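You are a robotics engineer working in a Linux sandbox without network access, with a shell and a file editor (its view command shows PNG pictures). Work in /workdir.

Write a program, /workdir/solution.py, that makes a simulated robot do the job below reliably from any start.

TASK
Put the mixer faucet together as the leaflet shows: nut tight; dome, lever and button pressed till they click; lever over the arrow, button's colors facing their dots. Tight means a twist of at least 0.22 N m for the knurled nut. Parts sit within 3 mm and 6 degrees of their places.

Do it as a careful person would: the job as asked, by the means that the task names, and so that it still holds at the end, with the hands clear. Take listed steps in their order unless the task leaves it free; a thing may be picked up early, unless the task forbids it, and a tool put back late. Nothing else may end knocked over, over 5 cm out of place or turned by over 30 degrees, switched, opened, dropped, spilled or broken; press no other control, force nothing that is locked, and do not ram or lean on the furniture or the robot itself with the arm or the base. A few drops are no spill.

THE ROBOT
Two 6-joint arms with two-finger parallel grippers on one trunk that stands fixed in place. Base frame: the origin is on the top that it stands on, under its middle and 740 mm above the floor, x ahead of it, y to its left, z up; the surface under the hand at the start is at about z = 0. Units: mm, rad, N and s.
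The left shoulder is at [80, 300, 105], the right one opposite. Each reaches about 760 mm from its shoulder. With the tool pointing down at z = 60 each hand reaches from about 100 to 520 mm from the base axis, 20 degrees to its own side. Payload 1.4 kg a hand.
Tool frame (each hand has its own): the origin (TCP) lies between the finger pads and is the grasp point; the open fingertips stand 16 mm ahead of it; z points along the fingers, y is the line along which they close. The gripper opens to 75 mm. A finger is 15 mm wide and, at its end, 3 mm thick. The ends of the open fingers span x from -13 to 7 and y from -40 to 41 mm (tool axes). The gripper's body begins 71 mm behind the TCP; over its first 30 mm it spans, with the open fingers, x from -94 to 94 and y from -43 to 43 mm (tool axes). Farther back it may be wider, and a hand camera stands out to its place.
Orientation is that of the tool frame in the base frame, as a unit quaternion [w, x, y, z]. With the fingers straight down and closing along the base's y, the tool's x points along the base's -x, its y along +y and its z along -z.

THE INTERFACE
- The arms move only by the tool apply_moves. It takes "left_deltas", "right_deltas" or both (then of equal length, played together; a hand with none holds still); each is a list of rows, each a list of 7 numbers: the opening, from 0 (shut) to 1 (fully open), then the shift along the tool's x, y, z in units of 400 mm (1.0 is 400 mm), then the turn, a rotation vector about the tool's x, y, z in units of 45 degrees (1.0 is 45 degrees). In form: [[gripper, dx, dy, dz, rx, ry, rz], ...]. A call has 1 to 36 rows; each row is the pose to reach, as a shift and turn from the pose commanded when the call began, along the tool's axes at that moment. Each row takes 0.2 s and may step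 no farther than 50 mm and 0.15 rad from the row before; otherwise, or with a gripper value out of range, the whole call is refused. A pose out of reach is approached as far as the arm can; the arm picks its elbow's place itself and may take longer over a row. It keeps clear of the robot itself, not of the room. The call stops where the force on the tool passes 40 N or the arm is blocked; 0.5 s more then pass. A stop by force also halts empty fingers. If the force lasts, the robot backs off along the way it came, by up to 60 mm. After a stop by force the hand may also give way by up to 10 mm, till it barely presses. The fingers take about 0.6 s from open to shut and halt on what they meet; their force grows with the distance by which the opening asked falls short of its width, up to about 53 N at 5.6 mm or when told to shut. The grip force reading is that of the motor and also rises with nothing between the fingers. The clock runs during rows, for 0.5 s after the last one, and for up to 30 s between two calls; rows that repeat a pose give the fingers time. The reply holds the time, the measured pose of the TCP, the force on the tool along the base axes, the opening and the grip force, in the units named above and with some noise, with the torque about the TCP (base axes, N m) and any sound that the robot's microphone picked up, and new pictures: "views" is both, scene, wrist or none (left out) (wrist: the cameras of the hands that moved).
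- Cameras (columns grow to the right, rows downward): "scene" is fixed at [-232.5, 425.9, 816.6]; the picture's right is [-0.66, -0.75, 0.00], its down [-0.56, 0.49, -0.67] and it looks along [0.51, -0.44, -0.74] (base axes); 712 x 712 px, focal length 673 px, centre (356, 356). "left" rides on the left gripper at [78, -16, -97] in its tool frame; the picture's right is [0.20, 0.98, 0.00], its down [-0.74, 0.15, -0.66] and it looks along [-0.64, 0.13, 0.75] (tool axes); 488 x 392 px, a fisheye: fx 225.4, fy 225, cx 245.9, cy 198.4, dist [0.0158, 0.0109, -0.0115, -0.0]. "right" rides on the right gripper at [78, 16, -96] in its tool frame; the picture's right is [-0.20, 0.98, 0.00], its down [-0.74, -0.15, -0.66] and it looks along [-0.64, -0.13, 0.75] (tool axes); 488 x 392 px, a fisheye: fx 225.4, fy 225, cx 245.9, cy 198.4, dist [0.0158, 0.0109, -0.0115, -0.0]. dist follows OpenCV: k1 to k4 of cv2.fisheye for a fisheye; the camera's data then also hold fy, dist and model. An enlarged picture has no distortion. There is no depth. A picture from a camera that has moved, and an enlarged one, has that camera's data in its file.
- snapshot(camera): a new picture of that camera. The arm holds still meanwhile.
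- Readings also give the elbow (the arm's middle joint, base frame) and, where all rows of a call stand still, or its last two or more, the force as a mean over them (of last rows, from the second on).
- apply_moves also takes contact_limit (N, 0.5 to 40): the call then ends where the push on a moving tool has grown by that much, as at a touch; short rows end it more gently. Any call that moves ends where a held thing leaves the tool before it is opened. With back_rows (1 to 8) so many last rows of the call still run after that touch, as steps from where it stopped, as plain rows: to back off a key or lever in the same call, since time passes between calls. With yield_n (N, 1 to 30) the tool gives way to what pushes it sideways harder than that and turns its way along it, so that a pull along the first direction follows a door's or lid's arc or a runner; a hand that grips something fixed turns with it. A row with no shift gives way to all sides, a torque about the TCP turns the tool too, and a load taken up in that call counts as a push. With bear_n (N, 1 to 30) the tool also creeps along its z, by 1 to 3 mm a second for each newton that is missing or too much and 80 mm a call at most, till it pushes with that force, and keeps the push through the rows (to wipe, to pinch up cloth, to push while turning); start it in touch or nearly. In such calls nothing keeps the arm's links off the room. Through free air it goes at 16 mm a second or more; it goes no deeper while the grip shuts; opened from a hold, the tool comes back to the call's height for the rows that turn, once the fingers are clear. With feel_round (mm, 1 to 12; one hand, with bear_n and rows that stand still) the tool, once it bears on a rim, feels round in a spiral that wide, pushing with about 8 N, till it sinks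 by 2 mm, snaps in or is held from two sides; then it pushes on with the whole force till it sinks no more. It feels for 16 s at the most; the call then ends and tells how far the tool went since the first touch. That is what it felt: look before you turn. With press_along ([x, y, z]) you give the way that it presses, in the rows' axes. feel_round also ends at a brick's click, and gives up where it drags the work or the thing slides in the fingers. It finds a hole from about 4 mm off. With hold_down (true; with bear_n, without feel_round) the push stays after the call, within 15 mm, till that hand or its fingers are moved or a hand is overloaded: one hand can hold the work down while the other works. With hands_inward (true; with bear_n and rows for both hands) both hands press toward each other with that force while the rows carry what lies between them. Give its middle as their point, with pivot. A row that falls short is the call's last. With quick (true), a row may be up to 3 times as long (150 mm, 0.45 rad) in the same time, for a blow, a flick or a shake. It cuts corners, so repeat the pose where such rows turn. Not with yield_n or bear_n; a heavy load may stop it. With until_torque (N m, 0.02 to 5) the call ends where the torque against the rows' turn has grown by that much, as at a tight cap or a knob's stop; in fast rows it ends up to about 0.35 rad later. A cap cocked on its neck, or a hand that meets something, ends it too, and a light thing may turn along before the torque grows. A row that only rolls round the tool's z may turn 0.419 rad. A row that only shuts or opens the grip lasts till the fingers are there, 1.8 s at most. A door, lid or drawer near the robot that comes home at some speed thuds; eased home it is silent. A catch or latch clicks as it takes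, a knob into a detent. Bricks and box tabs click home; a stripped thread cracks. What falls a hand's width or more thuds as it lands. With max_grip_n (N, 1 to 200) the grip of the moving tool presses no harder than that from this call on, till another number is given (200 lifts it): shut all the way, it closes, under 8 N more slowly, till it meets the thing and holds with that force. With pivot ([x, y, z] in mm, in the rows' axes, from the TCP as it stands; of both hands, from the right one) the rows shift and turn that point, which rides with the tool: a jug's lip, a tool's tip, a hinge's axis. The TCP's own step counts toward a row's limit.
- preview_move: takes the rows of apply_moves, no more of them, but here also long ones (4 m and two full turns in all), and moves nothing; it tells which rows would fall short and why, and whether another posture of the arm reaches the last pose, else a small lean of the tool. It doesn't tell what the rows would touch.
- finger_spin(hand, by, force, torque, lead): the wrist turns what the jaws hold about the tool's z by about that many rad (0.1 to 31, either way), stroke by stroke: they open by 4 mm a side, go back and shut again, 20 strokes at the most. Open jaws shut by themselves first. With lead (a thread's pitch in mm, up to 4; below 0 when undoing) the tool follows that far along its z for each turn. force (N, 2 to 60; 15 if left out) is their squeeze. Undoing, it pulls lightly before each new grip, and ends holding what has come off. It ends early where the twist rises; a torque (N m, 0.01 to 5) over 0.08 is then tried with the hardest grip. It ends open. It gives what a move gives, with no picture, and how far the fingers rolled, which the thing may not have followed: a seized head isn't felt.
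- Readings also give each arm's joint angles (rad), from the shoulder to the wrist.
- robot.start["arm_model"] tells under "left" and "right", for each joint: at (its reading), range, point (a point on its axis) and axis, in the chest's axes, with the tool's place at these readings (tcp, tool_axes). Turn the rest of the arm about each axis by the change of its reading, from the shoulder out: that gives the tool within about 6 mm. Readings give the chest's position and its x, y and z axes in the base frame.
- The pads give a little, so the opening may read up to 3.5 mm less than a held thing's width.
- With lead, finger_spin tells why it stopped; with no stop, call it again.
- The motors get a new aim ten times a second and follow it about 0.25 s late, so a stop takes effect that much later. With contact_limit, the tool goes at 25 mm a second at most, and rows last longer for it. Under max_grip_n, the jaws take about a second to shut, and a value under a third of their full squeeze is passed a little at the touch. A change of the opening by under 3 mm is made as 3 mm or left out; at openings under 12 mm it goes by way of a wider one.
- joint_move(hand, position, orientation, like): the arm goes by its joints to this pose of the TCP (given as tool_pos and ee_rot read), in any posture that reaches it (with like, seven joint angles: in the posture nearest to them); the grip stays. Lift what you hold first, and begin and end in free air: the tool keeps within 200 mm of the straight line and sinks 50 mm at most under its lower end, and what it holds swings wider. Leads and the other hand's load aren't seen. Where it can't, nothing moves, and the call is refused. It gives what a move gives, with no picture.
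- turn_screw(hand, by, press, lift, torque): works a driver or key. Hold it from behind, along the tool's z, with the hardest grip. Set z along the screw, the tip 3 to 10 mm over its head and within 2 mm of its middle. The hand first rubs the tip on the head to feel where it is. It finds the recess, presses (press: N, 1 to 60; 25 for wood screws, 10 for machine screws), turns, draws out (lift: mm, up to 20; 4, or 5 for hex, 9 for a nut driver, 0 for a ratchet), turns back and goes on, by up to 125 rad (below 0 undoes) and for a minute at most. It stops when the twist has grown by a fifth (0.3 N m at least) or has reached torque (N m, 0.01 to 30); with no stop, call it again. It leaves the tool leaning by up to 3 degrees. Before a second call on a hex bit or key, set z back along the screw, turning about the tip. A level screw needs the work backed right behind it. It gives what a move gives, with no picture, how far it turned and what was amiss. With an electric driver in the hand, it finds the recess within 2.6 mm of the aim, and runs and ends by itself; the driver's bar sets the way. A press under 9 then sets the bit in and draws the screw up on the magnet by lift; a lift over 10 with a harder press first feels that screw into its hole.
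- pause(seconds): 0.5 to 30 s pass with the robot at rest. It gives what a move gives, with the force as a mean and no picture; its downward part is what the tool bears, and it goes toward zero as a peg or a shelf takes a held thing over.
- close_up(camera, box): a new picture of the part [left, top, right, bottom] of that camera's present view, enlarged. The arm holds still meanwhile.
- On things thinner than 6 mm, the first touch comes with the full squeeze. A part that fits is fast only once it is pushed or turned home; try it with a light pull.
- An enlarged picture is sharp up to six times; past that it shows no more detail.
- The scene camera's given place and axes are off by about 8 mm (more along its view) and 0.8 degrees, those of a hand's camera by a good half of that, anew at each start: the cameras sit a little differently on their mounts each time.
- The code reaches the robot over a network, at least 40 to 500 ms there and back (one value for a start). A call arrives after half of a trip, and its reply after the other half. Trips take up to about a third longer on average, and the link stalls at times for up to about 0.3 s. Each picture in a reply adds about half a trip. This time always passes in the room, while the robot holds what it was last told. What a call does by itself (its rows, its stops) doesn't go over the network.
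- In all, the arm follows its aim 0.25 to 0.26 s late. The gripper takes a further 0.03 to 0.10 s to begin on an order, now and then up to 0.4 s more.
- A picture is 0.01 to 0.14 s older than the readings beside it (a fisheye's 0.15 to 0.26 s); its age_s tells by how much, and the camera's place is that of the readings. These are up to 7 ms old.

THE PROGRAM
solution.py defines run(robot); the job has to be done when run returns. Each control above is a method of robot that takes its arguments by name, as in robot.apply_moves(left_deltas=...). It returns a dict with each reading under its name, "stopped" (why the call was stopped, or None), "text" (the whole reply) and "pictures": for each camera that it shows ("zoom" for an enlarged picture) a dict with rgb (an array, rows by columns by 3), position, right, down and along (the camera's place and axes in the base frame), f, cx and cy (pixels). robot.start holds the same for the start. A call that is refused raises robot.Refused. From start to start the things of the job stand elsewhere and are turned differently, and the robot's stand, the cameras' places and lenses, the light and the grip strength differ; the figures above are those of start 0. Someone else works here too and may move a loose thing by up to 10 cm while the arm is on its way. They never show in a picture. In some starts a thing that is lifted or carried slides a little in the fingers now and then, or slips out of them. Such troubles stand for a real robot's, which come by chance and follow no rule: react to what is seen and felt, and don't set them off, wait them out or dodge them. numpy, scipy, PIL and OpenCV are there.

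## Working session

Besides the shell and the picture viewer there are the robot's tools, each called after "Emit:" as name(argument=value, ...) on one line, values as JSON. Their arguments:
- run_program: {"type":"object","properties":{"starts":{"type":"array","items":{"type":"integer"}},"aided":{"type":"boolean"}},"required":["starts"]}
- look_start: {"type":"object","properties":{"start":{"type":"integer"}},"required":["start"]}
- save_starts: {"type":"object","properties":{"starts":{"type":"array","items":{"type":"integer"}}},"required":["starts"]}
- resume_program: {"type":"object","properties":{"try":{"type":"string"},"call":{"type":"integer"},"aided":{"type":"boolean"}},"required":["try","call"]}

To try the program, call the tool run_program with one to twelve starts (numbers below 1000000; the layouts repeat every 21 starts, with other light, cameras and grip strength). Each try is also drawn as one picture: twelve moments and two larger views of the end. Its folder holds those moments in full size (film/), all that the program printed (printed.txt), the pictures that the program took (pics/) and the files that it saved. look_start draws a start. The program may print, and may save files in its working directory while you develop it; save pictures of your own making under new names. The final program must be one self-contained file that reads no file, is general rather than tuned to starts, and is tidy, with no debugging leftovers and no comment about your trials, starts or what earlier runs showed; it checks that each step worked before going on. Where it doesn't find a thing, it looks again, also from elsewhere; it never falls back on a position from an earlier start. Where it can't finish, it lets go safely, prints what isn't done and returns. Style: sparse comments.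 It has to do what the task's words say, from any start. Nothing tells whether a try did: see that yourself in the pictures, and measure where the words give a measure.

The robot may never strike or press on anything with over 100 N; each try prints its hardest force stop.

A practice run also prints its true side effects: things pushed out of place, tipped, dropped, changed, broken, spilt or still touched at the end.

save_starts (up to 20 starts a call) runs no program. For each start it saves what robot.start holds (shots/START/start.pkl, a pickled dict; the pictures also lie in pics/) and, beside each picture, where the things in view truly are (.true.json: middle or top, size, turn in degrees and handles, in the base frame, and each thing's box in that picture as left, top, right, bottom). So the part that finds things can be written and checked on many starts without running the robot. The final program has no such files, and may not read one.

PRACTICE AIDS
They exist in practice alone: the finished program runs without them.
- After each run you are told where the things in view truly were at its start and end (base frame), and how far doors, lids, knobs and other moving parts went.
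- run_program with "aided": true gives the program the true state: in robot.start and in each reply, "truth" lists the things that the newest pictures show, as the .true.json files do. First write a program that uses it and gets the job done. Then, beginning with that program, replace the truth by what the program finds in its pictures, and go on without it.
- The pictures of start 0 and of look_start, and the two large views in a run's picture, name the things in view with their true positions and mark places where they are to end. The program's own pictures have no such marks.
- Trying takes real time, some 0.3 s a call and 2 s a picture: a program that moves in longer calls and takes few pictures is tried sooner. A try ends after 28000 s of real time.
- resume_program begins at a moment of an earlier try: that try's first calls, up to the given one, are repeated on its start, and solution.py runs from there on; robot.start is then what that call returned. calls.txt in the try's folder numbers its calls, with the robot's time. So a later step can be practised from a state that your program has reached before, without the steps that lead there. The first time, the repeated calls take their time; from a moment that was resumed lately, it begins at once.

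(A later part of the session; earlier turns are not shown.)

```bash
cd /workdir; wc -l src/*.py; cat src/a_geometry.py src/b_shapes.py
```

```text
  258 src/a_geometry.py
  115 src/b_shapes.py
  327 src/c_vision.py
  272 src/d_arm.py
  265 src/e_cell.py
  534 src/f_job.py
 1771 total
"""Assembles the mixer faucet. Units: mm, rad, N. Poses are 4x4 matrices."""
import contextlib
import itertools
import re

import cv2
import numpy as np
from scipy.optimize import least_squares
from scipy.spatial.transform import Rotation

rad = np.radians
norm = np.linalg.norm
inv = np.linalg.inv
UP = np.array([0.0, 0.0, 1.0])


class Trouble(Exception):
    """A step did not work."""


class NoView(Trouble):
    """No camera can be brought to see a place."""


class Missing(Exception):
    """A part is nowhere to be found."""


# ---------------------------------------------------------------- geometry

def pose(R, p):
    T = np.zeros(np.broadcast_shapes(np.shape(R)[:-2], np.shape(p)[:-1]) + (4, 4))
    T[..., :3, :3], T[..., :3, 3], T[..., 3, 3] = R, p, 1
    return T


def vector(*parts):
    return np.stack(np.broadcast_arrays(*parts), -1).astype(float)


def shift(x, y, z):
    return pose(np.eye(3), vector(x, y, z))


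def turn(x, y, z):
    v = vector(x, y, z)
    return pose(Rotation.from_rotvec(v.reshape(-1, 3)).as_matrix().reshape(v.shape + (3,)), 0)


def twist(x):
    return shift(*x[3:6]) @ turn(*x[:3])


def at(T, P):
    """Points moved by a pose, or by each of a stack of poses."""
    origin = T[..., :3, 3]
    return np.asarray(P) @ T[..., :3, :3].swapaxes(-1, -2) + (origin[..., None, :] if np.ndim(P) > 1 else origin)


def rotvec(T):
    return Rotation.from_matrix(T[..., :3, :3].reshape(-1, 3, 3)).as_rotvec().reshape(T.shape[:-2] + (3,))


def unit(v):
    return np.asarray(v, float) / np.maximum(norm(v, axis=-1, keepdims=True), 1e-12)


def wrap(a):
    return (a + np.pi) % (2 * np.pi) - np.pi


def heading(T):
    return np.arctan2(T[..., 1, 0], T[..., 0, 0])


def tilt(T):
    return np.arccos(np.clip(T[..., 2, 2], -1, 1))


def about(point, T):
    return shift(*point) @ T @ shift(*-np.asarray(point))


def level(T):
    return shift(T[0, 3], T[1, 3], 0) @ turn(0, 0, heading(T))


def raised(T, z):
    return shift(0, 0, z) @ T


def at_height(T, z):
    return raised(T, z - T[2, 3])


def between(A, B, step=30.0, angle=0.1):
    """Poses along the straight way from A to B, without A."""
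    D = inv(A) @ B
    v = rotvec(D)
    n = int(max(norm(D[:3, 3]) / step, norm(v) / angle)) + 1
    return A @ twist(np.outer(np.r_[v, D[:3, 3]], np.arange(1, n + 1) / n))


def leaning(azimuth, lean):
    """Tool axes with level jaws, the fingers leaning from straight down toward the azimuth."""
    return turn(0, 0, azimuth) @ turn(0, np.pi - lean, 0)


def fingertips(azimuth, lean, ahead, height):
    """Leaning tool poses with the fingertips' lowest corner at this height and this far ahead of the z axis."""
    return turn(0, 0, azimuth) @ shift(ahead, 0, height) @ leaning(0, lean) @ shift(-6 * np.sign(lean), 0, -16)


def circle(r, z, centre=(0, 0), step=2.0):
    a = np.linspace(0, 2 * np.pi, max(20, int(2 * np.pi * r / step)), endpoint=False)
    return (np.c_[centre[0] + r * np.cos(a), centre[1] + r * np.sin(a), z + 0 * a],
            np.c_[-np.sin(a), np.cos(a), 0 * a])


def segment(a, b, step=2.0):
    a, b = np.array(a, float), np.array(b, float)
    n = max(1, int(norm(b - a) / step))
    return a + (b - a) * ((np.arange(n) + 0.5) / n)[:, None], np.tile(unit(b - a), (n, 1))


def join(curves):
    curves = [(np.zeros((0, 3)), np.zeros((0, 3)))] + list(curves)
    return np.vstack([c[0] for c in curves]), np.vstack([c[1] for c in curves])


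class Lathe:
    """A turned solid. The outline runs up the outside and down the inside; rims index its sharp corners."""

    def __init__(self, outline, rims=(), frame=np.eye(4), step=2.0):
        self.outline, self.rims, self.frame, self.step = np.array(outline, float), rims, frame, step
        self.inward = inv(frame)
        self.circles = [circle(r, z, step=step) for r, z in self.outline]
        self.low = self.outline[:, 1].min() - 10
        width, height = ((self.outline.max(0) - [0, self.low] + 10) * 5).astype(int)
        solid = np.zeros((height, width), np.uint8)
        cv2.fillPoly(solid, [np.round((self.outline - [0, self.low]) * 5).astype(np.int32)], 1)
        inner = np.maximum(cv2.distanceTransform(solid, cv2.DIST_L2, 5) - 1, 0)
        self.field = (cv2.distanceTransform(1 - solid, cv2.DIST_L2, 5) - inner) / 5

    def distance(self, P):
        Q = at(self.inward, P)
        r, z = np.hypot(Q[..., 0], Q[..., 1]) * 5, (Q[..., 2] - self.low) * 5
        i, j = np.clip(z, 0, self.field.shape[0] - 1), np.minimum(r, self.field.shape[1] - 1)
        return self.field[(i + 0.5).astype(int), (j + 0.5).astype(int)] + np.hypot(z - i, r - j) / 5

    def edges(self, eye):
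        e = at(self.inward, eye)
        sides = np.roll(self.outline, -1, 0) - self.outline
        curves = []
        for i, ((r, z), (dr, dz), (P, t)) in enumerate(zip(self.outline, sides, self.circles)):
            if r > 0 and self.rims:
                out = P[:, :2] @ e[:2] / r - r
                before, after = (side[1] * out > side[0] * (e[2] - z) for side in (sides[i - 1], sides[i]))
                convex = sides[i - 1, 0] * dz > sides[i - 1, 1] * dr
                keep = before | after if i in self.rims else (before != after) & convex
                curves.append((P[keep], t[keep]))
            c = (r + (e[2] - z) * dr / dz) / max(np.hypot(e[0], e[1]), 1e-6) if dz > 0.5 else 1
            if abs(c) < 1:
                for a in np.arctan2(e[1], e[0]) + np.arccos(c) * np.array([1, -1]):
                    u = np.array([np.cos(a), np.sin(a)])
                    curves.append(segment([*(r * u), z], [*((r + dr) * u), z + dz], self.step))
        P, t = join(curves)
        return at(self.frame, P), t @ self.frame[:3, :3].T


class Box:
    def __init__(self, low, high, frame=np.eye(4), step=2.0):
        self.middle, self.half = np.add(high, low) / 2, np.subtract(high, low) / 2
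        self.inward = inv(frame)
        corners = [np.where([i & 1, i & 2, i & 4], high, low) for i in range(8)]
        P, t = join(segment(corners[i], corners[i | b], step) for i in range(8) for b in (1, 2, 4) if not i & b)
        self.lines = at(frame, P), t @ frame[:3, :3].T

    def distance(self, P):
        d = abs(at(self.inward, P) - self.middle) - self.half
        return norm(np.maximum(d, 0), axis=-1) + np.minimum(d.max(-1), 0)

    def edges(self, eye):
        return self.lines


class Lines:
    """Edges with no solid behind them."""

    def __init__(self, *curves):
        self.lines = join(curves)

    def distance(self, P):
        return np.full(P.shape[:-1], 1e3)

    def edges(self, eye):
        return self.lines


def rod(r, a, b):
    """A round bar between two points (x, z)."""
    way = np.subtract(b, a)
    return Lathe([(r, 0), (r, norm(way)), (0, norm(way)), (0, 0)], [], shift(a[0], 0, a[1]) @ turn(0, np.arctan2(*way), 0))


class Shape:
    """A solid made of pieces."""

    def __init__(self, *pieces):
        self.pieces, self.sketches = pieces, {}
        points = np.vstack([p.edges(eye)[0] for p in pieces for eye in np.r_[np.eye(3), -np.eye(3)] * 400])
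        self.skin = points[np.unique(points // 7, axis=0, return_index=True)[1]]
        self.middle, self.half = (points.max(0) + points.min(0)) / 2, np.ptp(points, axis=0) / 2
        points = self.middle + self.half * np.random.default_rng(0).uniform(-1, 1, (3000, 3))
        self.flesh = points[self.distance(points, 1) < -0.7][:32]

    def distance(self, P, reach):
        """Signed distances; exact only within reach."""
        x, y, z = np.moveaxis(abs(P - self.middle) - self.half, -1, 0)
        d = np.maximum(np.maximum(x, y), z)
        near = d < reach
        if near.any():
            P = P[near]
            d[near] = np.min([piece.distance(P) for piece in self.pieces], axis=0)
        return d

    def gap(self, T, points, radii):
        """The least distance from each set of balls to the shape in pose T, up to 30 mm."""
        inward, radii = inv(T), np.broadcast_to(radii, points.shape[-2])
        probes = points[..., ::6, :]
        near = ((abs(at(inward, probes) - self.middle) - self.half).max(-1) < 130).any(-1)
        gaps = np.full(near.shape, 30.0)
        if near.any():
            inward = np.broadcast_to(inward, near.shape + (4, 4))[near]
            gaps[near] = (self.distance(at(inward, points[near]), radii + 30) - radii).min(-1).clip(None, 30)
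        return gaps

    def hides(self, P, eye):
        rays = P[:, None] + unit(eye - P)[:, None] * np.cumsum(np.linspace(0.5, 5, 45))[:, None]
        return self.distance(rays, 1).min(1) < -0.25

    def edges(self, eye):
        P, t = join(piece.edges(eye) for piece in self.pieces)
        seen = ~self.hides(P, eye)
        return P[seen], t[seen]

    def sketch(self, eyes, count):
        """For each eye, a few edge points and their directions."""
        ways = unit(eyes - self.middle)
        cells = np.round(np.arctan2(ways[:, 1], ways[:, 0]) / rad(15)) % 24 + 24 * np.round(np.arccos(ways[:, 2]) / rad(12))
        cells, index = np.unique(cells, return_inverse=True)
        for cell in set(cells) - set(self.sketches):
            way = (turn(0, 0, rad(15) * (cell % 24)) @ turn(0, rad(12) * (cell // 24), 0))[:3, 2]
            edges = np.array(self.edges(self.middle + 250 * way), np.float32)
            self.sketches[cell] = edges[:, (np.arange(96) * 0.618034 % 1 * edges.shape[1]).astype(int)]
        return np.stack([self.sketches[cell][:, :count] for cell in cells], 1)[:, index]


# ---------------------------------------------------------------- the things
# The world frame is the block's: its origin lies on the table under the faucet, and the arrow points along -x.
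# A part's origin is at its foot, and its lug, handle or tube points along -x.

SLAB, FLOOR = 33.0, 4.0
MARKS = np.array([[-20, 55, SLAB], [-20, -55, SLAB], [-45, 0, SLAB]])
ARROW = np.array([[-37, 12.9, SLAB], [-37, -12.9, SLAB], [-61, 0, SLAB]])
SLAB_CORNERS = np.array([[x, y, SLAB] for x in (-65, 65) for y in (-85, 85)])
BLOCK = Shape(Box([-65, -85, 0], [65, 85, SLAB], step=8),
              Lathe([(21.15, SLAB), (21.15, 108), (20, 119.5), (18.6, 121), (17.5, 118), (17.5, 85), (0, 85), (0, SLAB)], [0, 3]),
              Lines(*(circle(8.9, SLAB, mark, 1.5) for mark in MARKS[:2]), *(segment(ARROW[i - 1], ARROW[i], 1.5) for i in range(3))))

FOOT = Shape(Lathe([(29, 0), (29, 6), (26.5, 10), (21.8, 10), (21.8, 0)], [0, 2, 3, 4]))
GLIDE = Shape(Lathe([(26.05, 0), (26.05, 2.5), (21.85, 2.5), (21.85, 0)], range(4)))
OUTLET = -130.5
SPOUT = Shape(Lathe([(26.5, 0), (26.5, 50), (21.8, 50), (21.8, 0)], range(4)),
              rod(9.45, (-28, 20.3), (-105, 82.7)), rod(9.45, (-105, 82.7), (-124, 94.7)),
              Lathe([(12, 71.7), (12, 77.5), (12.6, 77.5), (12.6, 102), (8.45, 106), (0, 106), (0, 71.7)], [0, 2, 3, 4],
                    shift(OUTLET, 0, 0)))
CARTRIDGE = Shape(Lathe([(17.45, 0), (17.45, 36.3), (11, 36.3), (11, 52.8), (9.5, 54.5), (0, 54.5), (0, 0)], range(4)),
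                  Box([-4.4, -4.4, 54], [4.4, 4.4, 75.1]), Box([-21, -3.75, 27.6], [-17, 3.75, 35.3], step=0.8))
NUT = Shape(Lathe([(26.6, 0), (26.6, 20), (20.1, 20), (20.1, 26.9), (11.8, 26.9), (11.8, 15), (20, 15), (20, 0)], range(5)))
DOME = Shape(Lathe([(27, 0), (27, 8.5), (25.5, 12), (23.4, 15), (20, 17), (12.7, 18), (12.7, 15), (20.9, 6), (20.9, 0)], [0, 5, 8]))
LEVER = Shape(Lathe([(17, 0), (17, 28.4), (15.5, 30.5), (8.45, 30.5), (8.45, 23), (0, 23), (0, 0)], range(5)),
              Box([-91.6, -7.4, 20.6], [-15, 7.4, 26]))
BUTTON = Shape(Lathe([(7.55, 0), (7.55, 11), (6.6, 12.45), (0, 12.45), (0, 0)], [0, 2], step=1))

RIM = [Box([-85, -135, 0], [-81, 135, 10], step=6), Box([81, -135, 0], [85, 135, 10], step=6),
       Box([-85, -135, 0], [85, -131, 10], step=6), Box([-85, 131, 0], [85, 135, 10], step=6)]
RING_RESTS = [Box([-70, y - 2, FLOOR], [-14, y + 2, 13]) for y in (-12, 12, 76, 100)] + [Box([27, 80.5, FLOOR], [57, 93.5, 74])]
LEVER_REST = [Box([-53, -94.5, FLOOR], [-31, -86.5, 23])]
TRAYS = [Shape(*RIM, *RING_RESTS), Shape(*RIM, *LEVER_REST)]

LEAFLET_ZONE = Shape(Box([0, -340, -40], [150, 340, 310], shift(105, 0, 0) @ turn(0, rad(27), 0), step=30))
WALL = -555.0
TABLE = np.array([[-260, -550], [170, 550]])
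MAST = Shape(Lathe([(60, 0), (60, 70), (40, 120), (40, 600), (0, 600), (0, 0)], [0, 3], step=30))
PLINTH = Shape(Lathe([(38, 0), (38, 50), (50, 60), (50, 100), (0, 100), (0, 0)], [0, 3], step=30),
               Box([-36, -100, 0], [36, 100, 20], step=30))
UPPER_ARM = Shape(Box([-38, -45, -35], [38, 45, 300], step=30))
FOREARM = Shape(Box([-45, -45, -40], [290, 45, 105], step=30))
HAND = Shape(Box([-100, -65, -260], [105, 65, 16], step=30))

# Colours as log(R / B) and log(G / sqrt(R B)), then how far each may stray.
PALE, BRASS, BLUE = (0.27, 0.02, 0.33, 0.2), (1.7, 0.35, 0.6, 0.3), (-1.1, -0.02, 0.42, 0.2)
RED, SLATE = (1.0, -0.5, 0.8, 0.36), (-0.45, 0.04, 0.33, 0.2)

SPARES = (15, 7)  # how much wider than a part the fingers open: as a rule, and in tight places


class Thing:
    def __init__(self, name, shape, place=None):
        self.name, self.shape, self.pose = name, shape, place

    def points(self):
        return at(self.pose, self.shape.skin)

    def middle(self):
        return at(self.pose, self.shape.middle)

    def hides(self, P, eye):
        inward = inv(self.pose)
        return self.shape.hides(at(inward, P), at(inward, eye))


class Part(Thing):
    """Its foot meets the faucet at the height entry and ends at seat; the fingers let go of it higher by drop.

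    Grips are heights of the fingertips over the foot, each with what speaks against it. Waists are where it is pinched when fallen.
    Rests are its rolls and pitches at rest, in degrees, the proper one first.
    A picture has to bear the part out with the score clear. A part that snaps on is pressed with the fingers span apart.
    """

    def __init__(self, name, shape, width, grips, entry, seat, clear, drop=0, keyed=False, span=None,
                 rests=((0, 0),), waists=(), colour=PALE):
        super().__init__(name, shape)
        self.width, self.grips, self.grip_x, self.entry, self.seat, self.drop = width, grips, 0, entry, seat, drop
        self.clear, self.keyed, self.span, self.waists, self.colour = clear, keyed, span, waists, colour
        self.rests = [turn(rad(roll), 0, 0) @ turn(0, rad(pitch), 0) for roll, pitch in rests]
        self.snaps = span is not None
        self.last_seen, self.loose = None, self.snaps or shape is NUT
        self.opening, self.failed_grasps, self.leeway = width + SPARES[0], [], rad(3 if shape is BUTTON else 2)

    @property
    def fallen(self):
        return self.pose is not None and tilt(self.pose) > rad(55)

    def core(self, T):
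        """Points of the part in this pose, near where it is gripped."""
        return at(T, self.shape.skin[abs(self.shape.skin[:, 0] - self.grip_x) < 85])

    def resting(self, x, y, yaw, floor, attitude):
        """Poses in which the part's lowest point lies on a floor."""
        return shift(x, y, floor - at(attitude, self.shape.skin)[..., 2].min(-1)) @ turn(0, 0, yaw) @ attitude

    def lose(self):
        if self.pose is not None:
            self.last_seen, self.pose = self.pose, None


def kit():
    sideways = (85, 0), (-85, 0)
    any_way = (0, 0), (90, 0), (-90, 0), (0, 90), (0, -90), (180, 0)
    return [Part("foot ring", FOOT, 57, {0: 0}, 121, 33, 0.72, drop=12, rests=((0, 0), (180, 0)), waists=(2,)),
            Part("lower glide ring", GLIDE, 51, {-4: 0, -0.5: 0.6}, 121, 44.5, 0.76, drop=12),
            Part("spout", SPOUT, 52, {14: 0, 27: 0.6, 36: 1.2}, 121, 48, 0.6, keyed=True, rests=((0, -30), (0, 0), *sideways), waists=(25, 43)),
            Part("upper glide ring", GLIDE, 51, {-4: 0, -0.5: 0.6}, 121, 99, 0.76, drop=8),
            Part("cartridge", CARTRIDGE, 22, {41: 0}, 121, 85, 0.7, keyed=True, rests=any_way[:5], waists=(45, 49), colour=BLUE),
            Part("nut", NUT, 53, {4: 0, 10: 0.6}, 124, 103.5, 0.65, drop=6, rests=((0, 0), (90, 0), (180, 0)), waists=(8, 14), colour=BRASS),
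            Part("dome", DOME, 53, {2: 0, 6: 9}, 131, 124.5, 0.63, span=29, rests=((0, 0), (180, 0)), waists=(4,)),
            Part("lever", LEVER, 34, {7: 0}, 160, 143.5, 0.68, keyed=True, span=20, rests=((0, -15), (0, 0), *sideways, (177, 0)),
                 waists=(7, 12)),
            Part("button", BUTTON, 15, {8: 0}, 174, 167.5, 0.68, keyed=True, span=0, rests=any_way, waists=(5, 7.5), colour=RED)]
```

```bash
cd /workdir; cat src/c_vision.py
```

```text
# ---------------------------------------------------------------- pictures

def camera_pose(picture):
    axes = np.c_[picture["right"], picture["down"], picture["along"]]
    return pose(Rotation.from_matrix(axes).as_matrix(), picture["position"])


class View:
    """An undistorted picture with its camera's pose."""

    def __init__(self, picture, camera):
        self.rgb, self.f, self.camera = picture["rgb"], picture["f"], camera
        self.centre = np.array([picture["cx"], picture["cy"]]) - 0.5
        gain = 110 / max(self.rgb.mean(), 30)
        self.smooth = cv2.GaussianBlur(10 * np.sqrt(self.rgb.astype(np.float32) * np.float32(gain) + 8), (0, 0), 1.0)
        self.free = np.ones(self.rgb.shape[:2], np.float32)
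        self.edge_maps = {}

    @property
    def eye(self):
        return self.camera[:3, 3]

    def pixel(self, P):
        C = at(inv(self.camera), P)
        return C[..., :2] / np.maximum(C[..., 2:], 1e-3) * self.f + self.centre

    def zoom(self, point):
        """Pixels per mm."""
        return self.f / norm(point - self.eye)

    def slopes(self, P, pivot, ways):
        """How far the points' pixels move along these ways with a turn about the pivot and a shift."""
        C = at(inv(self.camera), P)
        g = (np.c_[ways, -(ways * C[:, :2]).sum(1) / C[:, 2]] * self.f / C[:, 2:]) @ self.camera[:3, :3].T
        return np.c_[np.cross(P - pivot, g), g]

    def on_plane(self, uv, z):
        way = vector(*np.moveaxis((uv - self.centre) / self.f, -1, 0), 1) @ self.camera[:3, :3].T
        return self.eye + way * ((z - self.eye[2]) / np.minimum(way[..., 2], -1e-3))[..., None]

    def sample(self, image, uv, border=cv2.BORDER_REPLICATE):
        grid = np.clip(uv, -9, 9999).astype(np.float32).reshape(len(uv), -1, 2)
        values = cv2.remap(image, grid, None, cv2.INTER_LINEAR, borderMode=border)
        return values.reshape(uv.shape[:-1] + image.shape[2:])

    def colours(self, P):
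        return self.sample(self.rgb, self.pixel(P)).astype(float)

    def likeness(self, colour):
        """How well each pixel has this colour."""
        r, g, b = np.moveaxis(np.log(cv2.GaussianBlur(self.rgb, (0, 0), 1.2) + np.float32(6)), -1, 0)
        return np.exp(-((r - b - colour[0]) / colour[2]) ** 4 - ((g - (r + b) / 2 - colour[1]) / colour[3]) ** 4) * self.free

    def share(self, likeness, P):
        return self.sample(likeness, self.pixel(P), cv2.BORDER_CONSTANT).mean(-1)

    def shows(self, P):
        return self.sample(self.free, self.pixel(P), cv2.BORDER_CONSTANT) > 0.99

    def blank(self, P):
        """Leaves out the outline of these points."""
        cv2.fillConvexPoly(self.free, cv2.convexHull(np.clip(self.pixel(P), -20000, 20000).astype(np.int32)), 0)

    def outline(self, shape, T, screens):
        """The shape's edges that this view should show, and their share of all."""
        P, t = shape.edges(at(inv(T), self.eye))
        seen = np.ones(len(P), bool)
        for screen in screens:
            seen &= ~screen.hides(at(T, P), self.eye)
        seen &= self.shows(at(T, P))
        return P[seen], t[seen], seen.mean()

    def find_edges(self, P, t, reach):
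        """Searches across each edge: gives its normals, offsets (px) and weights."""
        uv = self.pixel(P)
        way = unit(self.pixel(P + 0.01 * t) - uv)
        normal = np.c_[-way[:, 1], way[:, 0]]
        k = np.arange(-int(reach) - 2, int(reach) + 3)
        spots = uv[:, None] + normal[:, None] * k[:, None]
        profile = sum(self.sample(self.smooth, spots + s * way[:, None]) for s in (-2, 0, 2)) / 3
        g = norm(profile[:, 2:] - profile[:, :-2], axis=-1) / 2
        a, b, c, k = g[:, :-2], g[:, 1:-1], g[:, 2:], k[2:-2]
        peak = (b >= a) & (b > c) & (b > 0.8)
        best = (peak * np.sqrt(b) * np.exp(-(k / reach) ** 2)).argmax(1)
        pick = np.arange(len(P)), best
        offset = k[best] + 0.5 * (a - c)[pick] / np.minimum((a - 2 * b + c)[pick], -1e-6)
        weight = peak[pick] * np.minimum(b[pick] / 3, 1)
        return normal, np.where(weight > 0, offset, 0), weight

    def edge_map(self, slack):
        """For eight directions, how clearly (in per cent) an edge runs that way within so many pixels."""
        if slack not in self.edge_maps:
            gx, gy = (cv2.Sobel(self.smooth, -1, *order, scale=1 / 8) for order in ((1, 0), (0, 1)))
            doubled = (gy * gy - gx * gx).sum(-1) - 2j * (gx * gy).sum(-1)
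            strength = np.clip((np.sqrt(abs(doubled)) - 0.6) / 3, 0, 1) * self.free
            disc = cv2.getStructuringElement(cv2.MORPH_ELLIPSE, (2 * (slack // 2) + 1,) * 2)
            maps = np.array([cv2.GaussianBlur(cv2.dilate(np.float32(strength * np.cos(np.angle(doubled) / 2 - a) ** 12), disc),
                                              (0, 0), 0.3 + slack / 3) for a in np.arange(8) * np.pi / 8])
            maps = np.where(self.free > 0, maps - 0.7 * np.roll(maps, 4, 0), 0.1)
            self.edge_maps[slack] = np.int8(np.rint(100 * np.pad(maps, ((0, 0), (1, 1), (1, 1)), constant_values=0.1)))
        return self.edge_maps[slack]

    def rate(self, shape, poses, slack, count=96):
        """How well the picture's edges bear out each pose, to within slack mm."""
        C = (inv(self.camera) @ poses).astype(np.float32)
        R, origin = C[:, :3, :3], C[:, None, :3, 3]
        P, t = shape.sketch(-(origin @ R)[:, 0], count) @ R.swapaxes(1, 2)
        P += origin
        flat = P[..., :2] / np.maximum(P[..., 2:], 1)
        way = t[..., :2] - flat * t[..., 2:]
        maps = self.edge_map(int(np.clip(slack * self.zoom(poses[len(poses) // 2, :3, 3]), 1, 24)))
        u, v = np.moveaxis(np.clip(flat * np.float32(self.f) + np.float32(self.centre + 1.5), 0, len(maps[0]) - 1).astype(int), -1, 0)
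        return maps[np.rint(np.arctan2(way[..., 1], way[..., 0]) * np.float32(8 / np.pi)).astype(int) % 8, v, u].mean(1) / 100

    def solve(self, T, P, uv, firmness=0.0):
        """The pose, near T, that puts the points P on the pixels uv; also their misses."""
        x = np.zeros(6)
        prior = firmness * np.diag(1 / np.repeat([0.07, 15], 3) ** 2) + 1e-9 * np.eye(6)
        for scale in (30, 10, 4, 2, 1, 0.7, 0.5, 0.5):
            W = at(T, P)
            miss = uv - self.pixel(W)
            J = np.vstack([self.slopes(W, W.mean(0), np.tile(axis, (len(P), 1))) for axis in np.eye(2)])
            w = np.tile(1 / (1 + (norm(miss, axis=1) / scale) ** 2), 2) if len(P) > 8 else np.ones(len(J))
            step = np.linalg.solve((J.T * w) @ J + prior, (J.T * w) @ miss.T.ravel() - prior @ x)
            x, T = x + step, about(W.mean(0), twist(step)) @ T
        return T, uv - self.pixel(at(T, P))


def fit(views, shape, T, doubt, reaches=(2, 1.5, 1, 0.7, 0.5), screens=()):
    """Draws a shape's edges onto those in the views. Doubt: how far off T's turns and shifts may be. Gives pose and score."""
    prior, moved = np.diag(10 / np.square(doubt)), np.zeros(6)
    for i, reach in enumerate(reaches):
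        if i % 3 == 0:
            outlines = [(view, *view.outline(shape, T, screens)) for view in views]
            outlines = [(view, P, t) for view, P, t, share in outlines if len(P) > 12 and share > 0.15]
            if not outlines:
                return T, 0.0
        rows = []
        for view, P, t in outlines:
            pixels = max(reach * view.zoom(T[:3, 3]), 2)
            normal, offset, weight = view.find_edges(at(T, P), t @ T[:3, :3].T, pixels)
            rows.append((view.slopes(at(T, P), T[:3, 3], normal), offset, weight, np.full(len(P), pixels)))
        J, offset, weight, pixels = map(np.concatenate, zip(*rows))
        step = np.zeros(6)
        for sharpness in (1, 2, 3):
            w = weight / (1 + ((offset - J @ step) * sharpness / pixels) ** 2) ** 2
            step = np.linalg.solve((J.T * w) @ J + prior, (J.T * w) @ offset - prior @ moved)
        moved, T = moved + step, about(T[:3, 3], twist(step)) @ T
    return T, float(np.mean(weight * np.exp(-2 * ((offset - J @ step) / pixels) ** 2)))


def refine(views, shape, guesses, doubt, slacks=(3, 1.5, 0.8), screens=()):
    """Searches round the guessed poses, ever more finely, and fits the best. Gives pose and score."""
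    dice, poses = np.random.default_rng(0), np.reshape(guesses, (-1, 4, 4))
    for i, slack in enumerate(slacks):
        steps = twist((dice.normal(size=(3000, 6)) * doubt * 0.4 ** i).T)
        steps[:len(poses)] = np.eye(4)
        poses = poses[np.arange(3000) % len(poses)]
        pivots = shift(*at(poses, shape.middle).T)
        poses = pivots @ steps @ inv(pivots) @ poses
        poses = poses[np.argsort(-sum(view.rate(shape, poses, slack) for view in views))[:40]]
    return max((fit(views, shape, T, doubt, screens=screens) for T in poses[[0, 2, 6]]), key=lambda result: result[1])


def spot_block(view):
    """The block's pose from its two dots and its arrow, or None."""
    hue, sat, val = cv2.split(cv2.cvtColor(cv2.GaussianBlur(view.rgb, (0, 0), 0.8), cv2.COLOR_RGB2HSV))
    hues = ((hue < 8) | (hue > 168), (hue > 100) & (hue < 132), (hue > 16) & (hue < 36))
    islands = [[], [], []]
    for colour, found in zip(hues, islands):
        for floor in (120, 170):
            _, _, stats, middles = cv2.connectedComponentsWithStats(np.uint8(colour & (sat > floor) & (val > 40)))
            for stat, uv in zip(stats[1:], middles[1:]):
                if stat[4] < 12:
                    continue
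                p, *near = view.on_plane(uv + [[0, 0], [1, 0], [0, 1]], SLAB)
                area = stat[4] * norm(np.cross(*(near - p)))
                if 100 < area < 600 and stat[4] > 0.3 * stat[2] * stat[3] and norm(p) < 800:
                    found.append((uv, p))
    best, least = None, 0.25
    for marks in itertools.product(*islands):
        red, blue, arrow = (complex(*p[:2]) for _, p in marks)
        scale = (red - blue) / complex(*(MARKS[0] - MARKS[1])[:2])
        miss = abs(arrow - (red + blue) / 2 - scale * (MARKS[2, 0] - MARKS[0, 0])) / 60 + abs(abs(scale) - 1) / 2
        if miss < least:
            origin = (red + blue) / 2 - scale * MARKS[0, 0]
            best, least = (shift(origin.real, origin.imag, 0) @ turn(0, 0, np.angle(scale)), marks), miss
    return None if best is None else view.solve(best[0], MARKS, np.array([uv for uv, _ in best[1]]), 1.0)[0]


class Granite:
    """A map of the block's speckled top, made from this run's pictures; it gives the block's pose exactly."""
    SCALE = 2.5
    GRID = np.stack(np.meshgrid(np.arange(-80, 80, 1 / SCALE), np.arange(-100, 100, 1 / SCALE), [SLAB],
                                indexing="ij"), -1)[:, :, 0]

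    def __init__(self, views, poses):
        self.map, self.known = self.flatten(views[0], poses[0])
        pairs = [self.pairs(v, T, 24) for v, T in zip(views, poses)]
        usable = [(v, T, p) for v, T, p in zip(views, poses, pairs) if len(p[0]) > 25]
        if len(usable) < 4:
            raise Trouble("the block is not seen well enough")
        dots = np.median([[self.dot(v, v.solve(T, *p)[0], mark) for mark in MARKS[:2]] for v, T, p in usable], 0)

        def warp(P, h):
            """Takes skew and perspective out of the map, and keeps the dots in their places."""
            z, (red, blue), marks = (Q[:, 0] + 1j * Q[:, 1] for Q in (P, dots, MARKS))
            z, red, blue = ((w + complex(*h[:2]) * w.conj()) / (1 + (h[2] * w.real + h[3] * w.imag) / 50) for w in (z, red, blue))
            z = marks[0] + (z - red) * (marks[1] - marks[0]) / (blue - red)
            return vector(z.real, z.imag, SLAB)

        h = least_squares(lambda h: np.concatenate([v.solve(T, warp(P, h), uv)[1].ravel() for v, T, (P, uv) in usable]),
                          np.zeros(4), loss="soft_l1", f_scale=0.3, max_nfev=12).x
        flats = [self.flatten(v, v.solve(T, warp(P, h), uv)[0]) for v, T, (P, uv) in usable]
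        self.known = np.sum([ok for _, ok in flats], 0) > 0
        self.map = np.ma.median(np.ma.array([f for f, _ in flats], mask=[~ok for _, ok in flats]), 0).filled(0).astype(np.float32)

    def dot(self, view, T, mark):
        colour = view.colours(at(T, self.GRID))
        away = norm(self.GRID - mark, axis=-1)
        tint = colour[..., 0] - colour[..., 2]
        inner, outer = np.median(tint[away < 5]), np.median(tint[(away > 11) & (away < 14)])
        return self.GRID[((tint - outer) / (inner - outer) > 0.5) & (away < 12)].mean(0)

    def flatten(self, view, T):
        way = unit(at(inv(T), view.eye) - self.GRID)
        along = np.clip(-(self.GRID * way)[..., :2].sum(-1) / np.maximum((way[..., :2] ** 2).sum(-1), 1e-6), 0, 95 / way[..., 2])
        clear = norm((self.GRID + along[..., None] * way)[..., :2], axis=-1) > 24
        ok = clear & view.shows(at(T, self.GRID)) & (abs(self.GRID[..., :2]) < [63, 83]).all(-1)
        flat = view.sample(view.rgb.astype(np.float32).mean(-1), view.pixel(at(T, self.GRID)))
        mean = cv2.GaussianBlur(flat, (0, 0), 8)
        return (flat - mean) / (mean + 10), ok

    def pairs(self, view, T, reach, half=13):
        """Map points and the pixels at which the view shows them."""
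        flat, ok = self.flatten(view, T)
        usable = cv2.erode(np.uint8(ok & self.known), np.ones((2 * half + 1,) * 2, np.uint8))
        edge, points, moved = half + reach, [], []
        for i, j in itertools.product(*(range(edge, n - edge, 18) for n in flat.shape)):
            if not usable[i, j]:
                continue
            c = cv2.matchTemplate(flat[i - edge:i + edge + 1, j - edge:j + edge + 1],
                                  self.map[i - half:i + half + 1, j - half:j + half + 1], cv2.TM_CCOEFF_NORMED)
            a, b = np.unravel_index(c.argmax(), c.shape)
            if c[a, b] > 0.65 and 0 < min(a, b) and max(a, b) < 2 * reach:
                fine = [0.5 * (u - w) / min(u - 2 * v + w, -1e-6) for u, v, w in (c[a - 1:a + 2, b], c[a, b - 1:b + 2])]
                points.append(self.GRID[i, j])
                moved.append(self.GRID[i, j] + np.r_[np.add([a, b], fine) - reach, 0] / self.SCALE)
        return np.reshape(points, (-1, 3)), view.pixel(at(T, np.reshape(moved, (-1, 3))))

    def track(self, view, T=np.eye(4)):
        """The block's pose, or None."""
        for reach in (28, 6):
            P, uv = self.pairs(view, T, reach)
            if len(P) < 20:
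                return None
            T, miss = view.solve(T, P, uv)
        good = P[norm(miss, axis=1) < 0.7]
        return T if len(good) >= 20 and np.linalg.eigvalsh(np.cov(good[:, :2].T))[0] > 40 else None


def button_turn(views, T):
    """The button's pose, turned so that its red half lies toward its +y."""
    angles = rad(np.arange(0, 360, 3))
    spots = np.concatenate([vector(r * np.cos(angles), r * np.sin(angles), 12.45) for r in (3, 4, 5)])
    for _ in range(2):
        colours = np.mean([view.colours(at(T, spots)) for view in views], 0)
        tint = (colours[:, 0] - colours[:, 2]) / (colours[:, 0] + colours[:, 2] + 20)
        red = np.clip((tint - np.mean(np.percentile(tint, [20, 80]))) * 8, -1, 1) @ spots
        T = T @ turn(0, 0, np.arctan2(red[1], red[0]) - np.pi / 2)
    return T


def lug_turn(view, T):
    """The cartridge's pose, turned so that its white lug and its square stem fit the picture."""
    poses = T @ turn(0, 0, rad(np.arange(0, 360, 3)))
    lug = at(poses, vector(-19.5, [-2, 0, 2], 35.4))
    hidden = CARTRIDGE.hides(at(inv(T), lug[:, 1]) + 1.5 * UP, at(inv(T), view.eye))
    white = np.where(hidden, 0.4, view.share(view.likeness(PALE), lug))
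    return poses[np.argmax(view.rate(CARTRIDGE, poses, 0.8) + 0.3 * white)]


def sightings(view, part, known, dice):
    """The likeliest places of a loose part in a view: for each a rating and some poses."""
    like = view.likeness(part.colour)
    scale = view.zoom(view.on_plane(np.full(2, len(like) / 2), 0))
    like *= np.clip(3.5 - 5 * cv2.blur(like, (int(90 * scale) | 1,) * 2), 0, 1)
    for thing in known:
        for uv in view.pixel(at(thing.pose, np.r_[thing.shape.skin, thing.shape.flesh])).clip(-99, 999):
            cv2.circle(like, uv.astype(int).tolist(), int(6 * scale), 0, -1)
    uv = np.argwhere(cv2.erode(like, np.ones((3, 3))) > 0.5)[:, ::-1]
    spots = view.on_plane(uv, 20)
    uv = uv[((spots[:, :2] > TABLE[0]) & (spots[:, :2] < TABLE[1])).all(1) & (norm(spots - view.eye, axis=1) < 520)]
    if len(uv) < 10:
        return []
    n, likely = min(30000, len(uv) * (2 + 10 * part.keyed)), []
    for rest in part.rests:
        poses = part.resting(0, 0, dice.uniform(0, 2 * np.pi, n), FLOOR, rest)
        anchors = at(poses, dice.choice(part.shape.flesh, (n, 1)))[:, 0]
        poses = shift(*(view.on_plane(dice.choice(uv, n), anchors[:, 2]) - anchors).T) @ poses
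        rating = view.rate(part.shape, poses, 5, 24) + 0.3 * view.share(like, at(poses, part.shape.flesh[:10]))
        likely.append(poses[np.argsort(-rating)[:500]])
    poses = np.concatenate(likely)
    share = view.share(like, at(poses, part.shape.flesh))
    rating = (view.rate(part.shape, poses, 4) + 0.3 * share) * (share > 0.12)
    middles, found = at(poses, part.shape.middle), []
    while len(found) < 3 and rating.max() > 0.4:
        rivals = rating * (norm(middles - middles[rating.argmax()], axis=1) < 25)
        found.append((rating.max(), poses[np.argsort(-rivals)[:min(12, np.count_nonzero(rivals))]]))
        rating = rating - rivals
    return found


def spot_trays(views):
    grid = np.stack(np.meshgrid(*map(np.arange, *TABLE, (5, 5)), [FLOOR]), -1).reshape(-1, 3)
    votes = sum((view.share(view.likeness(SLATE), grid[:, None]) - 0.4) * view.shows(grid) for view in views)
    trays = []
    for side, shape in zip((1, -1), TRAYS):
        blue = grid[(votes > 0) & (side * grid[:, 1] > 0)]
        if len(blue) > 600:
            way = np.linalg.eigh(np.cov(blue[:, :2].T))[1][:, 0]
            guess = shift(*blue.mean(0)[:2], 0) @ turn(0, 0, np.arctan(way[1] / way[0]))
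            T, _ = refine(views, shape, guess, [0.001, 0.001, 0.1, 12, 12, 0.2], (16, 8, 4))
            trays.append(Thing("tray", shape, T))
    return trays
```

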